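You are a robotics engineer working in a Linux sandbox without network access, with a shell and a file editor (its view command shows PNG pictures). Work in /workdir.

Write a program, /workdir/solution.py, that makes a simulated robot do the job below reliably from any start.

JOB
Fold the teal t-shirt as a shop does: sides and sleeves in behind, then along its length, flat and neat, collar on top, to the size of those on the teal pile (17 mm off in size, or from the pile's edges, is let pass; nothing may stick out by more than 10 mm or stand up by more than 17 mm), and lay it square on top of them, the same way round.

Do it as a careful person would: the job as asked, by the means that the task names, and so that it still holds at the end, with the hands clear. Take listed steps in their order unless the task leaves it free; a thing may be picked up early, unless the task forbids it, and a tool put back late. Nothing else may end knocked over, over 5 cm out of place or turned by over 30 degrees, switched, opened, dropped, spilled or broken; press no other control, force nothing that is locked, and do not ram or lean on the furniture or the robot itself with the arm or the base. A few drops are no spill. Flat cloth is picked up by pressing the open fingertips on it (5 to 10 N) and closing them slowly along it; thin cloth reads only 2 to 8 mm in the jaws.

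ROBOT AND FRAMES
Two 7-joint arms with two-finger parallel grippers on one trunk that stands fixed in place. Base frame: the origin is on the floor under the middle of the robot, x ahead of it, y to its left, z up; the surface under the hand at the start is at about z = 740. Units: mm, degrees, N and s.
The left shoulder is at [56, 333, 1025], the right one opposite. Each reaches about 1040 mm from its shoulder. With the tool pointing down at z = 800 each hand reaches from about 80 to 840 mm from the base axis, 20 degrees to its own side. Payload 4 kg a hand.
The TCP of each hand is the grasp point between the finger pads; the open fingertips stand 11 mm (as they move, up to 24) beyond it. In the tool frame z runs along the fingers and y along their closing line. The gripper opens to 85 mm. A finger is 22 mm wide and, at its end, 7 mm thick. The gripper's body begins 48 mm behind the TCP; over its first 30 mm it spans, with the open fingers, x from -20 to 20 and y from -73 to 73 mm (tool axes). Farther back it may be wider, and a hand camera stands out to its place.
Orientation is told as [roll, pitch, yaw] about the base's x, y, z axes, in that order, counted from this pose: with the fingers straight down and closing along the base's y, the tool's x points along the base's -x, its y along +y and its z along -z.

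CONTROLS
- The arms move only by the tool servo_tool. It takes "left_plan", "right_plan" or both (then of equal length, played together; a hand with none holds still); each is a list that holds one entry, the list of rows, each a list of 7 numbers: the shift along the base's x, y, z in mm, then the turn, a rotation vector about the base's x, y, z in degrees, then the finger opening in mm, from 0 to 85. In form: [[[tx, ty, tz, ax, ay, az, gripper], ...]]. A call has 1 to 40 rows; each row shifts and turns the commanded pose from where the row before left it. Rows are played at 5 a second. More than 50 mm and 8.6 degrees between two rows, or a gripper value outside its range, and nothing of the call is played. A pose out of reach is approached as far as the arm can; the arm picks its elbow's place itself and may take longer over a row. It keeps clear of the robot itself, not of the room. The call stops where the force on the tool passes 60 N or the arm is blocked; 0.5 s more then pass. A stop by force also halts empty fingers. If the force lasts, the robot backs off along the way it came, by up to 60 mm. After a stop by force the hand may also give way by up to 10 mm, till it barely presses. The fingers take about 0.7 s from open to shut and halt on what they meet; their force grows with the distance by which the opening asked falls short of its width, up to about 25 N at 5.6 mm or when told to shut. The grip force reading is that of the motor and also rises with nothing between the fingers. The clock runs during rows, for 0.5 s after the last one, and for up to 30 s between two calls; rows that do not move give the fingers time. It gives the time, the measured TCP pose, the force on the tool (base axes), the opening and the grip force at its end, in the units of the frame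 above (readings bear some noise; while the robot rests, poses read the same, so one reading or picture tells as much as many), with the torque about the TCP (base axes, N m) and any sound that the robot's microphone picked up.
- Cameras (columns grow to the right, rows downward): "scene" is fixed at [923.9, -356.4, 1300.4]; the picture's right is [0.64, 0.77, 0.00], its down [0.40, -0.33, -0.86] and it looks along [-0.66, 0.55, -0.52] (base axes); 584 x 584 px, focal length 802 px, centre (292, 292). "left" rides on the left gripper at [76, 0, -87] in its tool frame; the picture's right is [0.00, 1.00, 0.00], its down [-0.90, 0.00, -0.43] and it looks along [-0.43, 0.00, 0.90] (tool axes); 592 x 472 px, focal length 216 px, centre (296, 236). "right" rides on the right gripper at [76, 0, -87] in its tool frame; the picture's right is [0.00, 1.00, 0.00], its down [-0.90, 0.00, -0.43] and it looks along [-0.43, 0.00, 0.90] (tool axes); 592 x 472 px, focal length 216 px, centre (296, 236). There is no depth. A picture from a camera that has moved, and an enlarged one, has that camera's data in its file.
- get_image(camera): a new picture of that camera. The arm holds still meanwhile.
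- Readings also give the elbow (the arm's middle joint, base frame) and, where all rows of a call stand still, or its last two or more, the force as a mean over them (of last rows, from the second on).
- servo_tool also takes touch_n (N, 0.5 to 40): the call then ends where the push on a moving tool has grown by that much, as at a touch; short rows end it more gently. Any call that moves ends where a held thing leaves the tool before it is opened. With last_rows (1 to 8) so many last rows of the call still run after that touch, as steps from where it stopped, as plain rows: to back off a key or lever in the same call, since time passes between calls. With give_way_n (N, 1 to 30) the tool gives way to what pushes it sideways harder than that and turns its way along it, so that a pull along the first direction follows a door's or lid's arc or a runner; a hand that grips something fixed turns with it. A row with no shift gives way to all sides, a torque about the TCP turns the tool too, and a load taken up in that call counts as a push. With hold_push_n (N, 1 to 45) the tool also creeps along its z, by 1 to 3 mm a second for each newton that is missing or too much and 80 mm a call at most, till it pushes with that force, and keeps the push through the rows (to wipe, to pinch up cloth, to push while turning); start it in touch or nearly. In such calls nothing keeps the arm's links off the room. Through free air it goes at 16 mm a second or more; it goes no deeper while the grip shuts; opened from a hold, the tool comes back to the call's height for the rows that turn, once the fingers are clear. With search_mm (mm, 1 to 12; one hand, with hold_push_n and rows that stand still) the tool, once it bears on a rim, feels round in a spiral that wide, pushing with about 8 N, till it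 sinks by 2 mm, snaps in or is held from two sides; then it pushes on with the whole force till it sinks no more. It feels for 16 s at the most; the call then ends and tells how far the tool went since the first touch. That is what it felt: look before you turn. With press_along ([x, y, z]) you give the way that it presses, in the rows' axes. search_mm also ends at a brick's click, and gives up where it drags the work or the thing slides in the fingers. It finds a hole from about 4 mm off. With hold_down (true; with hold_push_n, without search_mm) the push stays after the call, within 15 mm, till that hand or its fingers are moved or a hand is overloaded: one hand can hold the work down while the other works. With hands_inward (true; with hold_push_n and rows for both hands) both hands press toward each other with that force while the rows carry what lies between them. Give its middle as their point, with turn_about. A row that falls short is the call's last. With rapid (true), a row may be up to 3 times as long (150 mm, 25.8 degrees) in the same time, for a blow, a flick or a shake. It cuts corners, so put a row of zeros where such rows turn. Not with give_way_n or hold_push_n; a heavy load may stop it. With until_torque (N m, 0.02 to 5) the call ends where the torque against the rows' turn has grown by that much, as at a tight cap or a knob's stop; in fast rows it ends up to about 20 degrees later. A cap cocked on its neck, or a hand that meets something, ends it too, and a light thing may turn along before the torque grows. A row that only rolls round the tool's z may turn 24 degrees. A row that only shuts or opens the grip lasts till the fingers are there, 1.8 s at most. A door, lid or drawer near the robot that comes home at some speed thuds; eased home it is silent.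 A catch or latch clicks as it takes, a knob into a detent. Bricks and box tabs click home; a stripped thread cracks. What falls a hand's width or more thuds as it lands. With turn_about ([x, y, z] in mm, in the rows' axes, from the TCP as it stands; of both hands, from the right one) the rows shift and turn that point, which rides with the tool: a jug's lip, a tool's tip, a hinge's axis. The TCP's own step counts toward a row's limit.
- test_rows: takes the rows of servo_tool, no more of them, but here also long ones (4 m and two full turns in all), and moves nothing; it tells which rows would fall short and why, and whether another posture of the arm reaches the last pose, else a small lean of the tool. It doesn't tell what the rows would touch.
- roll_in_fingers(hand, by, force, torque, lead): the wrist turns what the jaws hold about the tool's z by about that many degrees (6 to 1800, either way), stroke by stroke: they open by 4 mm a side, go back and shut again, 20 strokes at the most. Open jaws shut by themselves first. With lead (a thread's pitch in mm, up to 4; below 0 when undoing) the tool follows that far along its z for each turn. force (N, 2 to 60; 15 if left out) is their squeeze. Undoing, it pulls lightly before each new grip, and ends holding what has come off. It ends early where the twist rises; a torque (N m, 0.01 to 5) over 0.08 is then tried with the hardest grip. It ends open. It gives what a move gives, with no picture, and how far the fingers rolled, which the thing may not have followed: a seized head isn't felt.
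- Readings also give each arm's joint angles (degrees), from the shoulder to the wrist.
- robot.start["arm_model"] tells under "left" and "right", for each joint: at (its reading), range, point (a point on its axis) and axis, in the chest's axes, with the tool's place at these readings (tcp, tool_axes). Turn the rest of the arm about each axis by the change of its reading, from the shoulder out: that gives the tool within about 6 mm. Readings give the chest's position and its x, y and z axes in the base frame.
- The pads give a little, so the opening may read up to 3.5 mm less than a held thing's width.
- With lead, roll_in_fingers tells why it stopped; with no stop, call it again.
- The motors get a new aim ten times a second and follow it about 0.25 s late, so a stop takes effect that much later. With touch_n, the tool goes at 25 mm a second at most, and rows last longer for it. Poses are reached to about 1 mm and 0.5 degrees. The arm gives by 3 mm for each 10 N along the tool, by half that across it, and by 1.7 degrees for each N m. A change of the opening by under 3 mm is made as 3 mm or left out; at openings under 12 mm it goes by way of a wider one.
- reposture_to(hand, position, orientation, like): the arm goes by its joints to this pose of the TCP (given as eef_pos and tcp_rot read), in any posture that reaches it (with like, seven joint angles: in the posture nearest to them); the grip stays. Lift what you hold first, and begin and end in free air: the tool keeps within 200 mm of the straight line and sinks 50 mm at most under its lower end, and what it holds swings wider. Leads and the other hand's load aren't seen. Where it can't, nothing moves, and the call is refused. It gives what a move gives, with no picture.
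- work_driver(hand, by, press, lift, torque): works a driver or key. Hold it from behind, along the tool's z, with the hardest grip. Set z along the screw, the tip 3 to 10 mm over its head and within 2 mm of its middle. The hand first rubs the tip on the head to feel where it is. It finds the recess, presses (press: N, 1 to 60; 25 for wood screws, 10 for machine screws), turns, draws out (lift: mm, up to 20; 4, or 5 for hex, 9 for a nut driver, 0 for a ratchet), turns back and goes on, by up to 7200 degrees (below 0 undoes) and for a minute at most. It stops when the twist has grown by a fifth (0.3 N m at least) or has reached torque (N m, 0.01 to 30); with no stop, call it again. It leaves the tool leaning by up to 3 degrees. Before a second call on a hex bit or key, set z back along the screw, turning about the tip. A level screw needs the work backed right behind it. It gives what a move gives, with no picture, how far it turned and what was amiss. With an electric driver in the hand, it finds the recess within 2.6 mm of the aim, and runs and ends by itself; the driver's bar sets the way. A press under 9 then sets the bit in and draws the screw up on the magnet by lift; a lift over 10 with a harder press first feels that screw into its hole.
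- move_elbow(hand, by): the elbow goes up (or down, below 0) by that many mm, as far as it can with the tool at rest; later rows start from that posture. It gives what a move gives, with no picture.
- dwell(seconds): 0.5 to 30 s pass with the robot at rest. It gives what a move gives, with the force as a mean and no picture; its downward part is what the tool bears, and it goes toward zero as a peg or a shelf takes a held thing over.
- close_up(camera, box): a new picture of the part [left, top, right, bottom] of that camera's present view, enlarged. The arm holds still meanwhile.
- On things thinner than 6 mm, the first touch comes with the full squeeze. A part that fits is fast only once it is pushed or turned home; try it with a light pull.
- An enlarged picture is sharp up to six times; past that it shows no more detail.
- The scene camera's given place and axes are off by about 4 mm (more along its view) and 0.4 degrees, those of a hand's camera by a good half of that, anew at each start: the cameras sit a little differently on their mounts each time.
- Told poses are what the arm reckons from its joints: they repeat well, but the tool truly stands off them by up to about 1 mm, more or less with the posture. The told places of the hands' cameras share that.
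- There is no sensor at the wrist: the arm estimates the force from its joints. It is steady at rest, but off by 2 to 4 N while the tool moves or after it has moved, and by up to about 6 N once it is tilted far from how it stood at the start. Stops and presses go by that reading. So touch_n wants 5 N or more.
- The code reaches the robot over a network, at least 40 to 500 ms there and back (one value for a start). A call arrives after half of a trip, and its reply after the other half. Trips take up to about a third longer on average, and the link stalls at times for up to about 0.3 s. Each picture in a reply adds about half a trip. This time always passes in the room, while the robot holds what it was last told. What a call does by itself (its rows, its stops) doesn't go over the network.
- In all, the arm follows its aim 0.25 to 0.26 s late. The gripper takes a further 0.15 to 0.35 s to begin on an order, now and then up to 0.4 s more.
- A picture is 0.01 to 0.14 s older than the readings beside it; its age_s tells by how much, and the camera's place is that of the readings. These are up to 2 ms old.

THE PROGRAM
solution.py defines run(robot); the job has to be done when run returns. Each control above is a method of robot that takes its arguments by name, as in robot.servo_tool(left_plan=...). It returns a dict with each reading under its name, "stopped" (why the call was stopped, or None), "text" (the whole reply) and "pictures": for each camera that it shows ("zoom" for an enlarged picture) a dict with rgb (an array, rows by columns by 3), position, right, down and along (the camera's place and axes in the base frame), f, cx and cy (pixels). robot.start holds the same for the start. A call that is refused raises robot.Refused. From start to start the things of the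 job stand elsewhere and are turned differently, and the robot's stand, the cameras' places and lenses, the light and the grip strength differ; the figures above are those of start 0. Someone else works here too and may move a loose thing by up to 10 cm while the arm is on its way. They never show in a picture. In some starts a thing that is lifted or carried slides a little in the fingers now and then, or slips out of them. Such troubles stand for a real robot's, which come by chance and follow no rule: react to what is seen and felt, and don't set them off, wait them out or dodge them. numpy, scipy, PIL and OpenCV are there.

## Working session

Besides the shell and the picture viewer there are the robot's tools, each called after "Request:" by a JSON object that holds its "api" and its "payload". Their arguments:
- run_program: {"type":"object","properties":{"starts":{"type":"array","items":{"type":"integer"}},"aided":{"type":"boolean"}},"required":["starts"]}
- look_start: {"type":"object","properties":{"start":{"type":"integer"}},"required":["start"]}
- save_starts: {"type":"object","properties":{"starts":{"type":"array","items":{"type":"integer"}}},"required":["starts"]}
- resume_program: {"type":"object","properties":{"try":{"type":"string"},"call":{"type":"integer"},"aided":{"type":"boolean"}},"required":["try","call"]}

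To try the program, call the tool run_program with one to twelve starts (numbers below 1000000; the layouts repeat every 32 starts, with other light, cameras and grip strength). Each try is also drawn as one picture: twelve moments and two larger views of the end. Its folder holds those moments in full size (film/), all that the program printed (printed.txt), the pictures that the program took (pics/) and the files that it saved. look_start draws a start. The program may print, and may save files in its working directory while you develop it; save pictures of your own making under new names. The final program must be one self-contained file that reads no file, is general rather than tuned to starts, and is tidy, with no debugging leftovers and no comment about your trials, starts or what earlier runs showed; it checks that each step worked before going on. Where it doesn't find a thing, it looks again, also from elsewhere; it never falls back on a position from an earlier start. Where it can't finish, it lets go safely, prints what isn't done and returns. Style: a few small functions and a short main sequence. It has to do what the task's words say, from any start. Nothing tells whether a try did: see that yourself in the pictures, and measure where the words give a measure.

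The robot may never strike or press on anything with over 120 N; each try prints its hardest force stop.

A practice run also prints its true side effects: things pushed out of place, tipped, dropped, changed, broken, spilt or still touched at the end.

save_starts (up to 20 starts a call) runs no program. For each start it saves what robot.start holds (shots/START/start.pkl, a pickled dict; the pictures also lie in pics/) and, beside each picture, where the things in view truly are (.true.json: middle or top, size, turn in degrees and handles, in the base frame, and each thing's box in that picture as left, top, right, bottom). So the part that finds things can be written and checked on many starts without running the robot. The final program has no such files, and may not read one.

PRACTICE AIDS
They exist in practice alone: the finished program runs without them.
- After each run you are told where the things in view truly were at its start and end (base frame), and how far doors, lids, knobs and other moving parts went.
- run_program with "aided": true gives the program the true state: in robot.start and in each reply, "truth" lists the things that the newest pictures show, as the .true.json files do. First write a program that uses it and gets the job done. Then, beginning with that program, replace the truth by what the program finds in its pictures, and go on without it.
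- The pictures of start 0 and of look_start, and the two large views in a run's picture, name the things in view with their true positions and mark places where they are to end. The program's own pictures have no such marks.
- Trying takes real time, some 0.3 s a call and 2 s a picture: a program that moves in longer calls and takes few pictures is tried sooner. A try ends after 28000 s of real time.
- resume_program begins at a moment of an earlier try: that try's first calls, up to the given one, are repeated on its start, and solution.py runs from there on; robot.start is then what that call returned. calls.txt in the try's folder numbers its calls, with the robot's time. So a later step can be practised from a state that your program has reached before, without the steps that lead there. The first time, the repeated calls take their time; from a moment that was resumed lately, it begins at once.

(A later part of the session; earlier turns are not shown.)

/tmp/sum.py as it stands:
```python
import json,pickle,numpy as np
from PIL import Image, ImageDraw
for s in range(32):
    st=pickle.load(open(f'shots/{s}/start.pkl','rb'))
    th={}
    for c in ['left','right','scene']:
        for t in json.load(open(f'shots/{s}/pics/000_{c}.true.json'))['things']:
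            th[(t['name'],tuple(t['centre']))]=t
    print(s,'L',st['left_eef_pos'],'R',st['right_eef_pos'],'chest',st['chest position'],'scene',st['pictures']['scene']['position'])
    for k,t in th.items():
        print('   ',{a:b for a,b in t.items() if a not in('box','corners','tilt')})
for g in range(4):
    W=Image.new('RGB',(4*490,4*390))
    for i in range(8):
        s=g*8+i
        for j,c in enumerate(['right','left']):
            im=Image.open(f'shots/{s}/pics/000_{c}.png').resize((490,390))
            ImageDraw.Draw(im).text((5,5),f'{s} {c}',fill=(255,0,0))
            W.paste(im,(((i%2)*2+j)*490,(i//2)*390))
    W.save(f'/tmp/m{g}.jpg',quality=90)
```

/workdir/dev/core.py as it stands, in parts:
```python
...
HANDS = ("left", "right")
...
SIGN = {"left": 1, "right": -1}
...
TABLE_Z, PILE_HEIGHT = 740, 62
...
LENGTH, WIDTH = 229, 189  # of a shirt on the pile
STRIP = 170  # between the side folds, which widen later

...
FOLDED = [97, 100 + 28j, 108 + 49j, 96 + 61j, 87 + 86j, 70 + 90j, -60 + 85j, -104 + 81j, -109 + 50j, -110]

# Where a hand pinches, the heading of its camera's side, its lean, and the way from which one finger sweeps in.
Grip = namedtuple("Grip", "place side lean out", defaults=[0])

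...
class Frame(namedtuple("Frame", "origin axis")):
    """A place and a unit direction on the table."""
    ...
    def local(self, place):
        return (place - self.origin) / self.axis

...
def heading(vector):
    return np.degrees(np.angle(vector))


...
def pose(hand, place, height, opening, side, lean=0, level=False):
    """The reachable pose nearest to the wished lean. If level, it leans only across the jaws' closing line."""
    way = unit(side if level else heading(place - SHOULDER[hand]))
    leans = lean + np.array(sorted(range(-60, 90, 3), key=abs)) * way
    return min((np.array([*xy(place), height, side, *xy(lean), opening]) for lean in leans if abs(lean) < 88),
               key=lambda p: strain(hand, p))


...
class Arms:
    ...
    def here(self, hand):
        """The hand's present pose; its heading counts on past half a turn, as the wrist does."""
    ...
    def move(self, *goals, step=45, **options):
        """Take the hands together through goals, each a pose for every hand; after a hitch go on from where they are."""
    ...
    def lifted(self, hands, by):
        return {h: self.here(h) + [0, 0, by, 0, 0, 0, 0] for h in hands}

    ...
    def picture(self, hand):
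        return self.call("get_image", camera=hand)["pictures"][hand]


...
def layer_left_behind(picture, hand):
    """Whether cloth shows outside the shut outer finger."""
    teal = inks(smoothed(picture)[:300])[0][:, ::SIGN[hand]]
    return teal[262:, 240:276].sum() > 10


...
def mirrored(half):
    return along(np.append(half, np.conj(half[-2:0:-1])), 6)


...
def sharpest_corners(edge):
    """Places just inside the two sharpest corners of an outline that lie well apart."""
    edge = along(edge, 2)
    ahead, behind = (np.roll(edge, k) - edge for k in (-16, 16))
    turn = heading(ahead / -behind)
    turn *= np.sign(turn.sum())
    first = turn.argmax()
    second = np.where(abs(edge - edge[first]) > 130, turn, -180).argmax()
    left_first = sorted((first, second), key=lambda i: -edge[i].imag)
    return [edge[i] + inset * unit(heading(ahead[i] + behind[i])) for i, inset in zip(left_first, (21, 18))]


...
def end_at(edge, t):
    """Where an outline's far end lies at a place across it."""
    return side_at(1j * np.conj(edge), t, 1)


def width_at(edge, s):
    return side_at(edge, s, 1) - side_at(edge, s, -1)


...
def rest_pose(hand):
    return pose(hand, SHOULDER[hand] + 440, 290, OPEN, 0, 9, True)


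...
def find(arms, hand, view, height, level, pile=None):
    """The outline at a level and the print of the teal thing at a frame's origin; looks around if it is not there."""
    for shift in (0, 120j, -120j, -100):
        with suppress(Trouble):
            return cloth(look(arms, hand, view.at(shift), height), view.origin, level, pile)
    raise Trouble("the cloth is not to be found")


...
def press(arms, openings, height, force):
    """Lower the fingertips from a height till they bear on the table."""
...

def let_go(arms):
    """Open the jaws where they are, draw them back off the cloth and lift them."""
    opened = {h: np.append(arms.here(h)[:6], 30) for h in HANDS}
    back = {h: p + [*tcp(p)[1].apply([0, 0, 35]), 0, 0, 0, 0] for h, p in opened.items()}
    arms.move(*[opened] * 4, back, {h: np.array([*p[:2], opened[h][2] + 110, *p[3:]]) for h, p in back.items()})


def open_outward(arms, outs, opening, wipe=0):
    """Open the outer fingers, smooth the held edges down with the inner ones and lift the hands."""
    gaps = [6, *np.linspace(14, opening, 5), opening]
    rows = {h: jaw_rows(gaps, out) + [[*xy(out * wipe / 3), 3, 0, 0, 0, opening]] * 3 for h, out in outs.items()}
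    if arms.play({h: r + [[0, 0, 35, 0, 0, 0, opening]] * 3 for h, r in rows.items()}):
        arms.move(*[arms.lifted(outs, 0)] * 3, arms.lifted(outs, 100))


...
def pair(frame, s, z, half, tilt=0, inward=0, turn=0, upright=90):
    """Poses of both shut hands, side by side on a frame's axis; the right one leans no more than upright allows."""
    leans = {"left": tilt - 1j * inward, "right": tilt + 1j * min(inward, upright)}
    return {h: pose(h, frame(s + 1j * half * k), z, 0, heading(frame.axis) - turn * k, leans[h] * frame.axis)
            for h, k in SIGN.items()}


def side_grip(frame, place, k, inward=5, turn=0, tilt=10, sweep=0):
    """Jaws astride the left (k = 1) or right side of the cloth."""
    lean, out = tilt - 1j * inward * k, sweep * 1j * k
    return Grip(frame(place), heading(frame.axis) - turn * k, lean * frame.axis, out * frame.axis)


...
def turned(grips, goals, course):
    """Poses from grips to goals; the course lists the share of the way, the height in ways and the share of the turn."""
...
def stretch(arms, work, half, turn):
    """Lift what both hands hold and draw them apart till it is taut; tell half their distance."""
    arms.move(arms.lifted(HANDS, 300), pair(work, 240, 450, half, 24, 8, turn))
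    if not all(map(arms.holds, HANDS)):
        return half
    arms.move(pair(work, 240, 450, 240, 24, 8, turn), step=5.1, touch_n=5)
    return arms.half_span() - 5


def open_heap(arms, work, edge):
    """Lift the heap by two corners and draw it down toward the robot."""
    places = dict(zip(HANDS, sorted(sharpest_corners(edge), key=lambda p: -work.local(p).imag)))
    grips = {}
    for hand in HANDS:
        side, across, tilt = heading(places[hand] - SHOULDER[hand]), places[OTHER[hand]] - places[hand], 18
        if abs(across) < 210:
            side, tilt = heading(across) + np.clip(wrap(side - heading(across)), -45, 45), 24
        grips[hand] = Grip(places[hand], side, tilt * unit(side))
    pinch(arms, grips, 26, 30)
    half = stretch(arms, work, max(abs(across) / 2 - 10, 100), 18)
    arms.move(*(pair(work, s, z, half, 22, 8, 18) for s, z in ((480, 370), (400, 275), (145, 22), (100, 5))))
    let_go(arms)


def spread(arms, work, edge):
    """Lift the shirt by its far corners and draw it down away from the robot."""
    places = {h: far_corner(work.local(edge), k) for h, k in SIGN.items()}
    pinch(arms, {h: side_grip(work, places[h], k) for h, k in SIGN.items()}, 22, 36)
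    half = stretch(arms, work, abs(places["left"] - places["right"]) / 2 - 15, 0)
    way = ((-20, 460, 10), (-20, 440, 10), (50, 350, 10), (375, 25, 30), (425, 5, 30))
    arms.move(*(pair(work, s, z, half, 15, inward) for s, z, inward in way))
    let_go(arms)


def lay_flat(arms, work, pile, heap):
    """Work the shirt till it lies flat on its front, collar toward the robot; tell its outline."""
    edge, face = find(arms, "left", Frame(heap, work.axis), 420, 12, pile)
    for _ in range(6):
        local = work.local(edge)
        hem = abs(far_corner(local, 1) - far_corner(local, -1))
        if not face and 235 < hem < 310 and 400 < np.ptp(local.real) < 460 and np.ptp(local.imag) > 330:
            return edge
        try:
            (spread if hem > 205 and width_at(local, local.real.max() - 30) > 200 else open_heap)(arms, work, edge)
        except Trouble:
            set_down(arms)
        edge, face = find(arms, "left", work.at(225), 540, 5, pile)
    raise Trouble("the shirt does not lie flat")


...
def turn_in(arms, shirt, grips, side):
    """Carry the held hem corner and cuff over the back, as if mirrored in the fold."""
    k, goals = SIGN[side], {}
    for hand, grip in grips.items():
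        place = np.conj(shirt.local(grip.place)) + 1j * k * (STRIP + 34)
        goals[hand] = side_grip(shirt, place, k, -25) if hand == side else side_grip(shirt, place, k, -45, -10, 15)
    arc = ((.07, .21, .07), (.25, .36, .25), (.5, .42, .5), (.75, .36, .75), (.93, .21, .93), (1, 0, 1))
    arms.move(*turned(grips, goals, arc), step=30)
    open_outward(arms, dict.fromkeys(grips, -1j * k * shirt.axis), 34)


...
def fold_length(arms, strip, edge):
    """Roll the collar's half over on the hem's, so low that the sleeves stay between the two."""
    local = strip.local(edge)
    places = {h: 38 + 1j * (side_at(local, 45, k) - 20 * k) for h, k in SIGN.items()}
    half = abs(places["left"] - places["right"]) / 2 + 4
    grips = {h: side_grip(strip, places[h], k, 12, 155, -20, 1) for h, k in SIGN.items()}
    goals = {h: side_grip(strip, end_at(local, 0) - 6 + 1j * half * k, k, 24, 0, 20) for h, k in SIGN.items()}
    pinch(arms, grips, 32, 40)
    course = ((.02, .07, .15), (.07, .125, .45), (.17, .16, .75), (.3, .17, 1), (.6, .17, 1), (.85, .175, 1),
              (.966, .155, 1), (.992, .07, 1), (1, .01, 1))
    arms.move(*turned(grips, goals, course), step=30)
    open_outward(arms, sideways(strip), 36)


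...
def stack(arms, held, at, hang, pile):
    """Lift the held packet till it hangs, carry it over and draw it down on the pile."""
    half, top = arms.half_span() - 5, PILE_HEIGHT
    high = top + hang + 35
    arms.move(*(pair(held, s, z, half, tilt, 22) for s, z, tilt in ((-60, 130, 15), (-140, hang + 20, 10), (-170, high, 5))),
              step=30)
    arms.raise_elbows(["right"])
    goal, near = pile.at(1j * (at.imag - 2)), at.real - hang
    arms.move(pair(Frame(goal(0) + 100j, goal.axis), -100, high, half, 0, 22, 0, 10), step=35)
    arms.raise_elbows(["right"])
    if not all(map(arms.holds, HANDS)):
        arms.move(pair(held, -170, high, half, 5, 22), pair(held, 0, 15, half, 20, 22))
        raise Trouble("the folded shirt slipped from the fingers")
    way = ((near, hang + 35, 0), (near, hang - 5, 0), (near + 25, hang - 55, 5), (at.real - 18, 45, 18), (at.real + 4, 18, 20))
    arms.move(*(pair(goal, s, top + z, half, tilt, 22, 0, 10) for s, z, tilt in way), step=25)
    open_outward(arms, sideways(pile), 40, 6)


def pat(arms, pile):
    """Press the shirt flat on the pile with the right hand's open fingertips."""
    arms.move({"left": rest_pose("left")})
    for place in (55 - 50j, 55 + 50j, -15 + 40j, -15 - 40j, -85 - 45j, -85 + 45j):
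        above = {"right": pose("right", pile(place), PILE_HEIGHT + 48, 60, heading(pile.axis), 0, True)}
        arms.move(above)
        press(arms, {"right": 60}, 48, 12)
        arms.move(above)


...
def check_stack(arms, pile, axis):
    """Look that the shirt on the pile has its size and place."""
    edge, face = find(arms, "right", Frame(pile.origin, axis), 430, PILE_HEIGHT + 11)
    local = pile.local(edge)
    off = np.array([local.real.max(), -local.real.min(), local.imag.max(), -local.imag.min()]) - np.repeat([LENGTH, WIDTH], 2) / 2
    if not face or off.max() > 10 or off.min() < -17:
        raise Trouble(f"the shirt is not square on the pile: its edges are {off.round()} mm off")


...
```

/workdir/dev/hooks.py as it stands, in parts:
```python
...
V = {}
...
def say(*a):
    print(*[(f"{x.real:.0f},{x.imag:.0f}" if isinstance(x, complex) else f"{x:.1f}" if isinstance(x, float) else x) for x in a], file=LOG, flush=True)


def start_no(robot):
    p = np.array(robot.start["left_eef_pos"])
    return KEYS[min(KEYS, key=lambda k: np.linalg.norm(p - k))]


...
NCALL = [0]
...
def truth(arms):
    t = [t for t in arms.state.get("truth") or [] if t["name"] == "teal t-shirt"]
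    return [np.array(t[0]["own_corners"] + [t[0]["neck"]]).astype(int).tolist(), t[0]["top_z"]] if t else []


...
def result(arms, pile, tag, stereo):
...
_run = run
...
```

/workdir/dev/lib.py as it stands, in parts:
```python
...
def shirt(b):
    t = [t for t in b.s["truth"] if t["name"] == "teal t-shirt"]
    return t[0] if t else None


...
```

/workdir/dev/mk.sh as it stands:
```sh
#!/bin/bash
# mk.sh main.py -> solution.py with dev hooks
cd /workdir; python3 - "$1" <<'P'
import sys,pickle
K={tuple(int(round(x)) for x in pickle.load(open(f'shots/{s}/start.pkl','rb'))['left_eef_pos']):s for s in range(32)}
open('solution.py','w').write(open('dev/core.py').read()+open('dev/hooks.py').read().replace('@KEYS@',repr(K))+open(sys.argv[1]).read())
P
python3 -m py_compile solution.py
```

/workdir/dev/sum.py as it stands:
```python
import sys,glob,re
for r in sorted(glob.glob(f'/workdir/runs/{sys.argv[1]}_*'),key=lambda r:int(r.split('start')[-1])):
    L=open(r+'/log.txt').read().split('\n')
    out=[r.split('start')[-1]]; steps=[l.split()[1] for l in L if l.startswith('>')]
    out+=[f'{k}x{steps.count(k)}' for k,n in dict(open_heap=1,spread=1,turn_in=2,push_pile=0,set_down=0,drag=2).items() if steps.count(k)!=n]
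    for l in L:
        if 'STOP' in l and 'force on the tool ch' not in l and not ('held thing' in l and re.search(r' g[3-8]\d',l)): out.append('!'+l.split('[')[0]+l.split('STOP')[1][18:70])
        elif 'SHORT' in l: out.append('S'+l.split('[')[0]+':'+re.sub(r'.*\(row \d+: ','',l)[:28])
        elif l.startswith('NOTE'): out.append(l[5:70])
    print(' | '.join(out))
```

View /tmp/o.jpg

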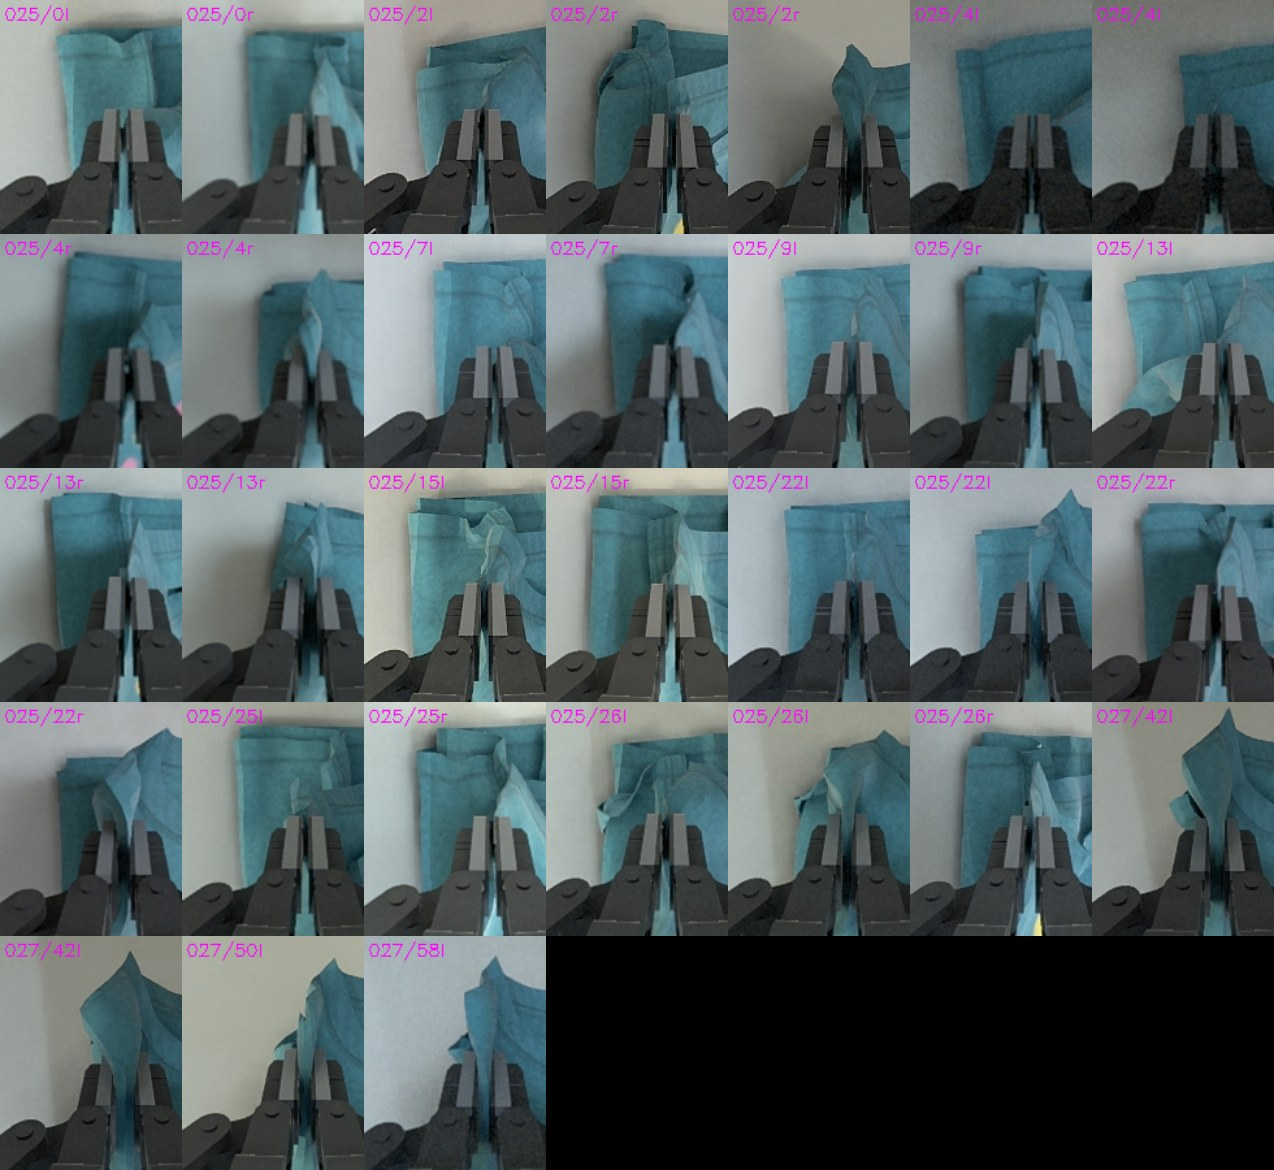

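```bash
cd /workdir/dev; cp core.py core_027.py; python3 - <<'E'
s=open('core.py').read()
def rep(a,b):
    global s
    assert s.count(a)==1,(s.count(a),a); s=s.replace(a,b)
rep("STRIP = 170","STRIP = 172")
rep("return teal[262:, 240:276].sum() > 10","return teal[262:, 240:276].sum() > 70")
rep("for k in (-16, 16))","for k in (-20, 20))")
rep('''def let_go(arms):
    """Open the jaws where they are, draw them back off the cloth and lift them."""
    opened = {h: np.append(arms.here(h)[:6], 30) for h in HANDS}''','''def let_go(arms, hands=HANDS):
    """Open the jaws where they are, draw them back off the cloth and lift them."""
    opened = {h: np.append(arms.here(h)[:6], 30) for h in hands}''')
rep("arms.move(arms.lifted(HANDS, 300), pair(","arms.move(arms.lifted(HANDS, 150), pair(")
rep("max(abs(across) / 2 - 10, 100), 18)","abs(across) / 2, 18)")
rep('''def spread(arms, work, edge):
    """Lift the shirt by its far corners and draw it down away from the robot."""''','''def spread(arms, work, edge, pile):
    """Lift the shirt by its far corners and draw it down away from the robot, the right hand clear of the pile."""''')
rep('''    arms.move(*(pair(work, s, z, half, 15, inward) for s, z, inward in way))
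''','''    upright = np.interp(abs(pile(mirrored(FOLDED)) - work(410 - 150j)).min(), [80, 130], [6, 30])
    arms.move(*(pair(work, s, z, half, 15, inward, 0, upright) for s, z, inward in way))
''')
rep('''find(arms, "left", Frame(heap, work.axis), 420, 12, pile)''','''find(arms, "left" if heap.imag > -120 else "right", Frame(heap, work.axis), 420, 12, pile)''')
rep('''            (spread if hem > 205 and width_at(local, local.real.max() - 30) > 200 else open_heap)(arms, work, edge)
''','''            if hem > 205 and width_at(local, local.real.max() - 30) > 200:
                spread(arms, work, edge, pile)
            else:
                open_heap(arms, work, edge)
''')
rep('''        place = np.conj(shirt.local(grip.place)) + 1j * k * (STRIP + 34)
        goals[hand] = side_grip(shirt, place, k, -25) if hand == side else side_grip(shirt, place, k, -45, -10, 15)
    arc = ((.07, .21, .07), (.25, .36, .25), (.5, .42, .5), (.75, .36, .75), (.93, .21, .93), (1, 0, 1))
    arms.move(*turned(grips, goals, arc), step=30)
    open_outward(arms, dict.fromkeys(grips, -1j * k * shirt.axis), 34)
''','''        slack, lean = (34, (-25, 0, 10)) if hand == side else (41, (-45, -10, 15))
        goals[hand] = side_grip(shirt, np.conj(shirt.local(grip.place)) + 1j * k * (STRIP + slack), k, *lean)
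    arc = ((.07, .21, .07), (.25, .36, .25), (.5, .42, .5), (.75, .36, .75), (.93, .21, .93), (1, .03, 1))
    arms.move(*turned(grips, goals, arc), step=30)
    let_go(arms, grips)
''')
rep("end_at(local, 0) - 6 + 1j * half * k","end_at(local, 0) + 1j * half * k")
rep('''    arms.move(*(pair(goal, s, top + z, half, tilt, 22, 0, 10) for s, z, tilt in way), step=25)
''','''    way = [pair(goal, s, top + z, half, tilt, 22, 0, 10) for s, z, tilt in way]
    for poses in way:  # the more a hand leans inward, the lower its side hangs
        poses["left"][2] -= .22 * (sum(complex(*p[4:6]) for p in poses.values()) / pile.axis).imag
    arms.move(*way, step=25)
''')
rep('''    for place in (55 - 50j, 55 + 50j, -15 + 40j, -15 - 40j, -85 - 45j, -85 + 45j):
        above = {"right": pose("right", pile(place), PILE_HEIGHT + 48, 60, heading(pile.axis), 0, True)}
        arms.move(above)
        press(arms, {"right": 60}, 48, 12)
''','''    for place, gap in PATS:
        above = {"right": pose("right", pile(place), PILE_HEIGHT + 50, gap, heading(pile.axis), 0, True)}
        arms.move(above, above)
        press(arms, {"right": gap}, 48, 12)
''')
rep('''
# Where a hand pinches''','''
# Where the stacked shirt is pressed flat, with the fingers so far apart.
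PATS = [(55, 85), (20, 85), (-15, 85), (-15, 30), (20, 30), (55, 30), (55 + 45j, 60), (55 - 45j, 60), (-50, 85), (-88, 85)]

# Where a hand pinches''')
rep("Frame(pile.origin, axis), 430, PILE_HEIGHT + 11)","Frame(pile.origin, axis), 430, PILE_HEIGHT + 13)")
open('core.py','w').write(s)
E
cat > m8.py <<'E'

_check, _press, _turn_in = check_stack, press, turn_in


def pat(arms, pile):
    result(arms, pile, "L", True)
    arms.move({"left": rest_pose("left")})
    tops = []
    for place, gap in PATS:
        above = {"right": pose("right", pile(place), PILE_HEIGHT + 50, gap, heading(pile.axis), 0, True)}
        arms.move(above, above)
        press(arms, {"right": gap}, 48, 12)
        arms.move(above)
        arms.picture("right")
        tops += truth(arms)[1:]
    say("NOTE Z", *[f"{z - 800:.0f}" for z in tops])


def check_stack(arms, pile, axis):
    result(arms, pile, "F", True)
    _check(arms, pile, axis)


def turn_in(arms, shirt, grips, side):
    say("> turn_in", NCALL[0])
    k, goals = SIGN[side], {}
    for hand, grip in grips.items():
        slack, lean = (34, (-25, 0, 10)) if hand == side else (41, (-V["cl"], -10, 15))
        goals[hand] = side_grip(shirt, np.conj(shirt.local(grip.place)) + 1j * k * (STRIP + slack), k, *lean)
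    arc = ((.07, .21, .07), (.25, .36, .25), (.5, .42, .5), (.75, .36, .75), (.93, .21, .93), (1, .03, 1))
    arms.move(*turned(grips, goals, arc), step=30)
    let_go(arms, grips)


def main(robot):
    n = start_no(robot)
    V["cl"] = 45 if n in (4, 19, 12, 0, 23, 29) else 62
    say("NOTE cl", V["cl"])
    _run(robot)
E
sed -i 's/73:150/73:150,75:150/; s/73:.final./73:"final",75:"final"/' y.py; ./mk.sh dev/m8.py && for n in 45 51; do python3 fake.py ../runs/027_start$n; grep -n "NOTE\|Trace\|Error\|reach rel" /tmp/log.txt | cut -c1-150; done
```

```text
1:NOTE cl 62
62:NOTE W 156 153 153 158 165 158
77:NOTE P 214x 162 165 161
93:NOTE L -104..119 87/77 87/82 89/85 max 89/86 pile+0+0
125:NOTE Z
130:NOTE F -104..118 87/77 88/82 89/84 max 90/85 pile+0+0
1:NOTE cl 45
62:NOTE W 149 155 154 156 160 157
77:NOTE P 221x 164 165 161
93:NOTE L -113..115 79/89 87/89 96/88 max 96/91 pile+0+0
125:NOTE Z
130:NOTE F -113..113 78/89 82/90 91/86 max 91/93 pile+0+0
```

```bash
cd /workdir/dev; sed -i 's/V\["cl"\] = .*/V["cl"] = 45 if n in (4, 19, 12, 1, 23, 29) else 25/' m8.py; ./mk.sh dev/m8.py
```

```text
(no output)
```

Request:
{"api": "run_program", "payload": {"starts": [1,6,8,11,20,21,23,29,30,68,76,83], "aided": true}}

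```text
start 1: the program ran to its end; ended at 297 s after 145 calls; force stops 0; side effects: none; picture: runs/028_start1/film.png
truly, at the start (base frame, mm): teal t-shirt middle [527.0, 79.0, 764.0], its own corners (two of the hem, then the upper outer ends) [[521.0, 109.0, 741.0], [508.0, 88.0, 741.0], [546.0, 28.0, 741.0], [447.0, 100.0, 747.0]], the middle of its top edge [587.0, 75.0, 750.0], 24% lying open; folded teal t-shirt middle [504.0, -266.0, 792.0], turned -105.0 degrees; folded teal t-shirt middle [510.0, -267.0, 771.0], turned -103.0 degrees; folded teal t-shirt middle [503.0, -270.0, 750.0], turned -106.0 degrees
truly, at the end (base frame, mm): teal t-shirt middle [503.0, -263.0, 814.0], its own corners (two of the hem, then the upper outer ends) [[593.0, -244.0, 815.0], [574.0, -317.0, 811.0], [510.0, -245.0, 816.0], [476.0, -252.0, 814.0]], the middle of its top edge [619.0, -289.0, 801.0], 29% lying open; folded teal t-shirt middle [505.0, -266.0, 792.0], turned -105.0 degrees; folded teal t-shirt middle [510.0, -267.0, 771.0], turned -103.0 degrees; folded teal t-shirt middle [503.0, -270.0, 750.0], turned -106.0 degrees

start 6: the program ran to its end; ended at 293 s after 153 calls; force stops 0; side effects: none; picture: runs/028_start6/film.png
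truly, at the start (base frame, mm): teal t-shirt middle [541.0, -62.0, 764.0], its own corners (two of the hem, then the upper outer ends) [[544.0, -32.0, 741.0], [525.0, -49.0, 741.0], [546.0, -116.0, 741.0], [470.0, -20.0, 747.0]], the middle of its top edge [598.0, -83.0, 750.0], 23% lying open; folded teal t-shirt middle [678.0, -358.0, 792.0], turned -110.0 degrees; folded teal t-shirt middle [683.0, -356.0, 771.0], turned -109.0 degrees
truly, at the end (base frame, mm): teal t-shirt middle [681.0, -333.0, 813.0], its own corners (two of the hem, then the upper outer ends) [[754.0, -342.0, 814.0], [742.0, -388.0, 810.0], [735.0, -319.0, 822.0], [667.0, -327.0, 813.0]], the middle of its top edge [794.0, -368.0, 805.0], 30% lying open; folded teal t-shirt middle [681.0, -337.0, 792.0], turned -106.0 degrees; folded teal t-shirt middle [686.0, -340.0, 771.0], turned -105.0 degrees; folded teal t-shirt middle [678.0, -343.0, 750.0], turned -108.0 degrees

start 8: the program ran to its end; ended at 299 s after 141 calls; force stops 0; side effects: none; picture: runs/028_start8/film.png
truly, at the start (base frame, mm): teal t-shirt middle [631.0, -62.0, 764.0], its own corners (two of the hem, then the upper outer ends) [[619.0, -33.0, 741.0], [611.0, -57.0, 741.0], [662.0, -106.0, 741.0], [548.0, -59.0, 747.0]], the middle of its top edge [691.0, -52.0, 750.0], 23% lying open; folded teal t-shirt middle [592.0, -384.0, 792.0], turned -95.0 degrees; folded teal t-shirt middle [598.0, -382.0, 771.0], turned -94.0 degrees; folded teal t-shirt middle [592.0, -390.0, 750.0], turned -97.0 degrees
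truly, at the end (base frame, mm): teal t-shirt middle [601.0, -377.0, 814.0], its own corners (two of the hem, then the upper outer ends) [[688.0, -356.0, 809.0], [687.0, -424.0, 811.0], [626.0, -358.0, 823.0], [606.0, -367.0, 820.0]], the middle of its top edge [712.0, -385.0, 795.0], 26% lying open; folded teal t-shirt middle [593.0, -384.0, 792.0], turned -95.0 degrees; folded teal t-shirt middle [598.0, -382.0, 771.0], turned -94.0 degrees; folded teal t-shirt middle [592.0, -390.0, 750.0], turned -97.0 degrees

start 11: the program ran to its end; ended at 319 s after 153 calls; force stops 0; side effects: none; picture: runs/028_start11/film.png
truly, at the start (base frame, mm): teal t-shirt middle [610.0, -33.0, 764.0], its own corners (two of the hem, then the upper outer ends) [[598.0, -4.0, 741.0], [589.0, -28.0, 741.0], [639.0, -79.0, 741.0], [527.0, -27.0, 747.0]], the middle of its top edge [670.0, -25.0, 750.0], 24% lying open; folded teal t-shirt middle [631.0, -308.0, 792.0], turned -109.0 degrees; folded teal t-shirt middle [636.0, -307.0, 771.0], turned -108.0 degrees; folded teal t-shirt middle [629.0, -309.0, 750.0], turned -110.0 degrees
truly, at the end (base frame, mm): teal t-shirt middle [635.0, -310.0, 813.0], its own corners (two of the hem, then the upper outer ends) [[716.0, -285.0, 812.0], [705.0, -360.0, 811.0], [659.0, -276.0, 817.0], [653.0, -274.0, 810.0]], the middle of its top edge [743.0, -356.0, 799.0], 30% lying open; folded teal t-shirt middle [633.0, -311.0, 792.0], turned -108.0 degrees; folded teal t-shirt middle [636.0, -308.0, 771.0], turned -107.0 degrees; folded teal t-shirt middle [629.0, -310.0, 750.0], turned -110.0 degrees
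Not done: the shirt is not square on the pile: its edges are [ 7. -7. 11.  8.] mm off

start 20: the program ran to its end; ended at 343 s after 149 calls; force stops 0; side effects: none; picture: runs/028_start20/film.png
truly, at the start (base frame, mm): teal t-shirt middle [621.0, -18.0, 764.0], its own corners (two of the hem, then the upper outer ends) [[604.0, 7.0, 741.0], [601.0, -18.0, 741.0], [661.0, -55.0, 741.0], [540.0, -33.0, 747.0]], the middle of its top edge [678.0, 5.0, 750.0], 24% lying open; folded teal t-shirt middle [613.0, -262.0, 792.0], turned -58.0 degrees; folded teal t-shirt middle [614.0, -259.0, 771.0], turned -57.0 degrees; folded teal t-shirt middle [613.0, -268.0, 750.0], turned -59.0 degrees
truly, at the end (base frame, mm): teal t-shirt middle [609.0, -263.0, 814.0], its own corners (two of the hem, then the upper outer ends) [[663.0, -196.0, 813.0], [698.0, -244.0, 811.0], [597.0, -207.0, 820.0], [597.0, -265.0, 817.0]], the middle of its top edge [715.0, -211.0, 804.0], 27% lying open; folded teal t-shirt middle [614.0, -262.0, 792.0], turned -58.0 degrees; folded teal t-shirt middle [614.0, -259.0, 771.0], turned -57.0 degrees; folded teal t-shirt middle [613.0, -268.0, 750.0], turned -59.0 degrees

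start 21: the program ran to its end; ended at 283 s after 147 calls; force stops 0; side effects: none; picture: runs/028_start21/film.png
truly, at the start (base frame, mm): teal t-shirt middle [447.0, 56.0, 764.0], its own corners (two of the hem, then the upper outer ends) [[444.0, 86.0, 741.0], [429.0, 66.0, 741.0], [463.0, 4.0, 741.0], [369.0, 82.0, 747.0]], the middle of its top edge [507.0, 48.0, 750.0], 23% lying open; folded teal t-shirt middle [527.0, -271.0, 792.0], turned -121.0 degrees; folded teal t-shirt middle [532.0, -266.0, 771.0], turned -120.0 degrees; folded teal t-shirt middle [524.0, -269.0, 750.0], turned -123.0 degrees
truly, at the end (base frame, mm): teal t-shirt middle [523.0, -270.0, 814.0], its own corners (two of the hem, then the upper outer ends) [[615.0, -264.0, 813.0], [554.0, -341.0, 810.0], [522.0, -276.0, 815.0], [526.0, -243.0, 811.0]], the middle of its top edge [623.0, -335.0, 804.0], 30% lying open; folded teal t-shirt middle [530.0, -272.0, 792.0], turned -121.0 degrees; folded teal t-shirt middle [532.0, -266.0, 771.0], turned -120.0 degrees; folded teal t-shirt middle [524.0, -269.0, 750.0], turned -123.0 degrees

start 23: the program ran to its end; ended at 297 s after 144 calls; force stops 0; side effects: none; picture: runs/028_start23/film.png
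truly, at the start (base frame, mm): teal t-shirt middle [553.0, 33.0, 764.0], its own corners (two of the hem, then the upper outer ends) [[534.0, 57.0, 741.0], [532.0, 32.0, 741.0], [594.0, -3.0, 741.0], [472.0, 14.0, 747.0]], the middle of its top edge [608.0, 57.0, 750.0], 24% lying open; folded teal t-shirt middle [612.0, -216.0, 792.0], turned -75.0 degrees; folded teal t-shirt middle [617.0, -207.0, 771.0], turned -74.0 degrees; folded teal t-shirt middle [613.0, -213.0, 750.0], turned -76.0 degrees
truly, at the end (base frame, mm): teal t-shirt middle [609.0, -217.0, 814.0], its own corners (two of the hem, then the upper outer ends) [[673.0, -154.0, 812.0], [682.0, -227.0, 810.0], [621.0, -178.0, 821.0], [581.0, -219.0, 808.0]], the middle of its top edge [730.0, -185.0, 798.0], 30% lying open; folded teal t-shirt middle [613.0, -215.0, 792.0], turned -75.0 degrees; folded teal t-shirt middle [617.0, -207.0, 771.0], turned -74.0 degrees; folded teal t-shirt middle [614.0, -213.0, 750.0], turned -76.0 degrees

start 29: the program ran to its end; ended at 282 s after 145 calls; force stops 0; side effects: none; picture: runs/028_start29/film.png
truly, at the start (base frame, mm): teal t-shirt middle [633.0, 77.0, 764.0], its own corners (two of the hem, then the upper outer ends) [[635.0, 107.0, 741.0], [617.0, 90.0, 741.0], [642.0, 23.0, 741.0], [560.0, 115.0, 747.0]], the middle of its top edge [691.0, 60.0, 750.0], 23% lying open; folded teal t-shirt middle [650.0, -250.0, 792.0], turned -101.0 degrees; folded teal t-shirt middle [655.0, -254.0, 771.0], turned -100.0 degrees; folded teal t-shirt middle [648.0, -257.0, 750.0], turned -103.0 degrees
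truly, at the end (base frame, mm): teal t-shirt middle [653.0, -246.0, 814.0], its own corners (two of the hem, then the upper outer ends) [[729.0, -232.0, 811.0], [710.0, -301.0, 812.0], [692.0, -225.0, 820.0], [644.0, -226.0, 813.0]], the middle of its top edge [770.0, -269.0, 789.0], 29% lying open; folded teal t-shirt middle [650.0, -250.0, 792.0], turned -101.0 degrees; folded teal t-shirt middle [655.0, -254.0, 771.0], turned -100.0 degrees; folded teal t-shirt middle [648.0, -257.0, 750.0], turned -103.0 degrees

start 30: the program ran to its end; ended at 280 s after 143 calls; force stops 0; side effects: none; picture: runs/028_start30/film.png
truly, at the start (base frame, mm): teal t-shirt middle [588.0, 146.0, 764.0], its own corners (two of the hem, then the upper outer ends) [[587.0, 177.0, 741.0], [571.0, 158.0, 741.0], [600.0, 93.0, 741.0], [513.0, 179.0, 747.0]], the middle of its top edge [647.0, 134.0, 750.0], 23% lying open; folded teal t-shirt middle [644.0, -268.0, 792.0], turned -93.0 degrees; folded teal t-shirt middle [650.0, -265.0, 771.0], turned -92.0 degrees; folded teal t-shirt middle [644.0, -273.0, 750.0], turned -94.0 degrees
truly, at the end (base frame, mm): teal t-shirt middle [640.0, -263.0, 814.0], its own corners (two of the hem, then the upper outer ends) [[721.0, -250.0, 813.0], [722.0, -291.0, 812.0], [663.0, -237.0, 817.0], [619.0, -251.0, 819.0]], the middle of its top edge [759.0, -268.0, 802.0], 28% lying open; folded teal t-shirt middle [645.0, -268.0, 792.0], turned -93.0 degrees; folded teal t-shirt middle [650.0, -265.0, 771.0], turned -92.0 degrees; folded teal t-shirt middle [644.0, -273.0, 750.0], turned -94.0 degrees

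start 68: the program ran to its end; ended at 296 s after 140 calls; force stops 0; side effects: none; picture: runs/028_start68/film.png
truly, at the start (base frame, mm): teal t-shirt middle [407.0, 77.0, 764.0], its own corners (two of the hem, then the upper outer ends) [[395.0, 106.0, 741.0], [386.0, 82.0, 741.0], [436.0, 32.0, 741.0], [324.0, 82.0, 747.0]], the middle of its top edge [467.0, 86.0, 750.0], 24% lying open; folded teal t-shirt middle [464.0, -221.0, 792.0], turned -67.0 degrees; folded teal t-shirt middle [467.0, -219.0, 771.0], turned -65.0 degrees; folded teal t-shirt middle [465.0, -224.0, 750.0], turned -68.0 degrees
truly, at the end (base frame, mm): teal t-shirt middle [469.0, -219.0, 814.0], its own corners (two of the hem, then the upper outer ends) [[538.0, -156.0, 815.0], [553.0, -230.0, 813.0], [476.0, -213.0, 819.0], [448.0, -221.0, 813.0]], the middle of its top edge [573.0, -170.0, 797.0], 28% lying open; folded teal t-shirt middle [465.0, -221.0, 792.0], turned -67.0 degrees; folded teal t-shirt middle [467.0, -218.0, 771.0], turned -65.0 degrees; folded teal t-shirt middle [465.0, -224.0, 750.0], turned -68.0 degrees

start 76: the program ran to its end; ended at 327 s after 152 calls; force stops 0; side effects: none; picture: runs/028_start76/film.png
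truly, at the start (base frame, mm): teal t-shirt middle [501.0, -271.0, 764.0], its own corners (two of the hem, then the upper outer ends) [[498.0, -241.0, 741.0], [483.0, -261.0, 741.0], [517.0, -323.0, 741.0], [423.0, -244.0, 747.0]], the middle of its top edge [561.0, -280.0, 750.0], 24% lying open; folded teal t-shirt middle [561.0, -654.0, 792.0], turned -59.0 degrees; folded teal t-shirt middle [562.0, -651.0, 771.0], turned -58.0 degrees; folded teal t-shirt middle [561.0, -660.0, 750.0], turned -61.0 degrees
truly, at the end (base frame, mm): teal t-shirt middle [549.0, -660.0, 814.0], its own corners (two of the hem, then the upper outer ends) [[603.0, -613.0, 813.0], [630.0, -665.0, 810.0], [560.0, -620.0, 821.0], [530.0, -671.0, 808.0]], the middle of its top edge [644.0, -582.0, 804.0], 30% lying open; folded teal t-shirt middle [560.0, -655.0, 792.0], turned -58.0 degrees; folded teal t-shirt middle [564.0, -657.0, 771.0], turned -57.0 degrees; folded teal t-shirt middle [560.0, -657.0, 750.0], turned -57.0 degrees

start 83: the program ran to its end; ended at 320 s after 145 calls; force stops 0; side effects: none; picture: runs/028_start83/film.png
truly, at the start (base frame, mm): teal t-shirt middle [655.0, 86.0, 764.0], its own corners (two of the hem, then the upper outer ends) [[660.0, 116.0, 741.0], [640.0, 100.0, 741.0], [656.0, 31.0, 741.0], [588.0, 133.0, 747.0]], the middle of its top edge [710.0, 61.0, 750.0], 23% lying open; folded teal t-shirt middle [683.0, -206.0, 792.0], turned -77.0 degrees; folded teal t-shirt middle [689.0, -196.0, 771.0], turned -76.0 degrees; folded teal t-shirt middle [685.0, -203.0, 750.0], turned -79.0 degrees
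truly, at the end (base frame, mm): teal t-shirt middle [675.0, -208.0, 814.0], its own corners (two of the hem, then the upper outer ends) [[743.0, -156.0, 813.0], [737.0, -215.0, 811.0], [699.0, -158.0, 825.0], [657.0, -206.0, 816.0]], the middle of its top edge [787.0, -176.0, 810.0], 28% lying open; folded teal t-shirt middle [684.0, -206.0, 792.0], turned -77.0 degrees; folded teal t-shirt middle [689.0, -196.0, 771.0], turned -76.0 degrees; folded teal t-shirt middle [685.0, -203.0, 750.0], turned -79.0 degrees
```

```bash
cd /workdir; python3 dev/sum.py 028; W=6 python3 dev/y.py 028 220 turn_in,packet,F
```

```text
1 | cl 45 | W 170 174 173 176 176 171 | P 222x 177 177 174 | L -108..119 90/94 97/90 97/87 max 102/94 pile+1-2 z847 | Z 41 39 39 38 38 38 38 39 37 36 | F -106..119 87/93 96/91 98/92 max 101/94 pile+1-2 z836
6 | push_pilex1 | cl 25 | W 180 177 173 173 173 159 | P 222x 179 179 183 | L -108..115 100/88 101/90 99/91 max 103/95 pile-0-2 z842 | Z 38 35 34 34 34 34 34 34 33 33 | F -108..120 97/87 102/90 102/96 max 105/96 pile-0-2 z833
8 | cl 25 | S42:the arm would meet the other | W 164 167 166 167 169 164 | P 215x 170 172 171 | L -101..119 96/82 97/84 99/87 max 99/92 pile-3-1 z852 | Z 43 40 39 39 39 39 39 39 39 38 | F -102..120 90/78 96/82 94/86 max 97/89 pile-2-1 z838
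11 | set_downx1 | cl 25 | S39:the arm would meet the other | S46:the arm would meet the other | S49:the arm would meet the other | W 180 176 174 177 179 177 | P 228x 183 185 183 | L -105..125 96/104 101/98 106/92 max 107/104 pile-3-2 z844 | Z 42 40 39 39 39 39 39 39 38 38 | F -107..123 92/103 100/98 108/96 max 109/103 pile-2-2 z838 | TROUBLE the shirt is not square on the pile: its edges are [ 7. -
20 | cl 25 | S37:the arm would meet the other | S44:the arm would meet the other | S55:the arm would meet the other | W 165 163 160 162 167 169 | P 224x 162 170 171 | L -108..112 85/87 86/84 92/82 max 92/88 pile+1-4 z846 | Z 43 42 41 42 42 42 42 42 38 36 | F -106..118 81/84 90/83 91/84 max 93/86 pile+2-4 z836
21 | cl 25 | W 174 176 174 176 176 173 | P 228x 177 182 186 | L -115..115 84/102 92/99 96/92 max 97/102 pile+1-2 z845 | !109(right hand): the held thing left the tool; the comm | Z 39 40 40 40 40 40 40 40 41 40 | F -118..120 88/95 95/93 102/91 max 102/95 pile+4-2 z840
23 | cl 45 | W 165 167 167 170 174 174 | P 230x 173 176 174 | L -109..121 93/92 97/92 96/90 max 99/95 pile-1-2 z845 | !105(right hand): the held thing left the tool; the comm | Z 39 36 35 35 35 34 34 34 34 34 | F -111..124 89/92 95/94 97/95 max 98/97 pile+0-2 z834
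29 | cl 45 | W 164 166 165 168 175 174 | P 223x 178 176 171 | L -110..118 92/92 92/93 94/91 max 94/95 pile-0+1 z850 | Z 42 38 37 37 36 37 37 37 36 36 | F -104..122 91/90 93/91 93/92 max 94/94 pile-0+1 z836
30 | cl 25 | W 174 176 173 171 173 164 | P 227x 178 179 185 | L -109..115 93/93 94/91 101/87 max 101/93 pile+1-0 z848 | Z 42 39 38 38 38 38 36 36 35 35 | F -108..117 95/92 97/91 101/89 max 102/92 pile+1-0 z835
68 | cl 45 | W 168 170 169 171 173 176 | P 226x 180 177 182 | L -99..124 91/97 92/93 94/90 max 94/97 pile-5+2 z845 | Z 41 39 37 37 37 37 37 37 36 36 | F -100..124 87/96 91/93 95/95 max 96/97 pile-4+2 z836
76 | push_pilex2 | cl 25 | W 164 167 167 168 171 164 | P 232x 173 179 177 | L -119..114 91/88 95/91 96/89 max 98/92 pile+2+0 z837 | Z 35 35 34 34 34 34 34 34 33 32 | F -121..118 88/90 93/93 95/90 max 96/94 pile+1+0 z832
83 | cl 45 | W 159 163 163 167 171 170 | P 231x 168 170 172 | L -110..115 85/89 88/89 89/84 max 91/90 pile-1-1 z849 | Z 40 39 38 38 38 38 38 38 37 35 | F -113..118 84/86 88/87 92/86 max 92/88 pile+0-1 z835
```

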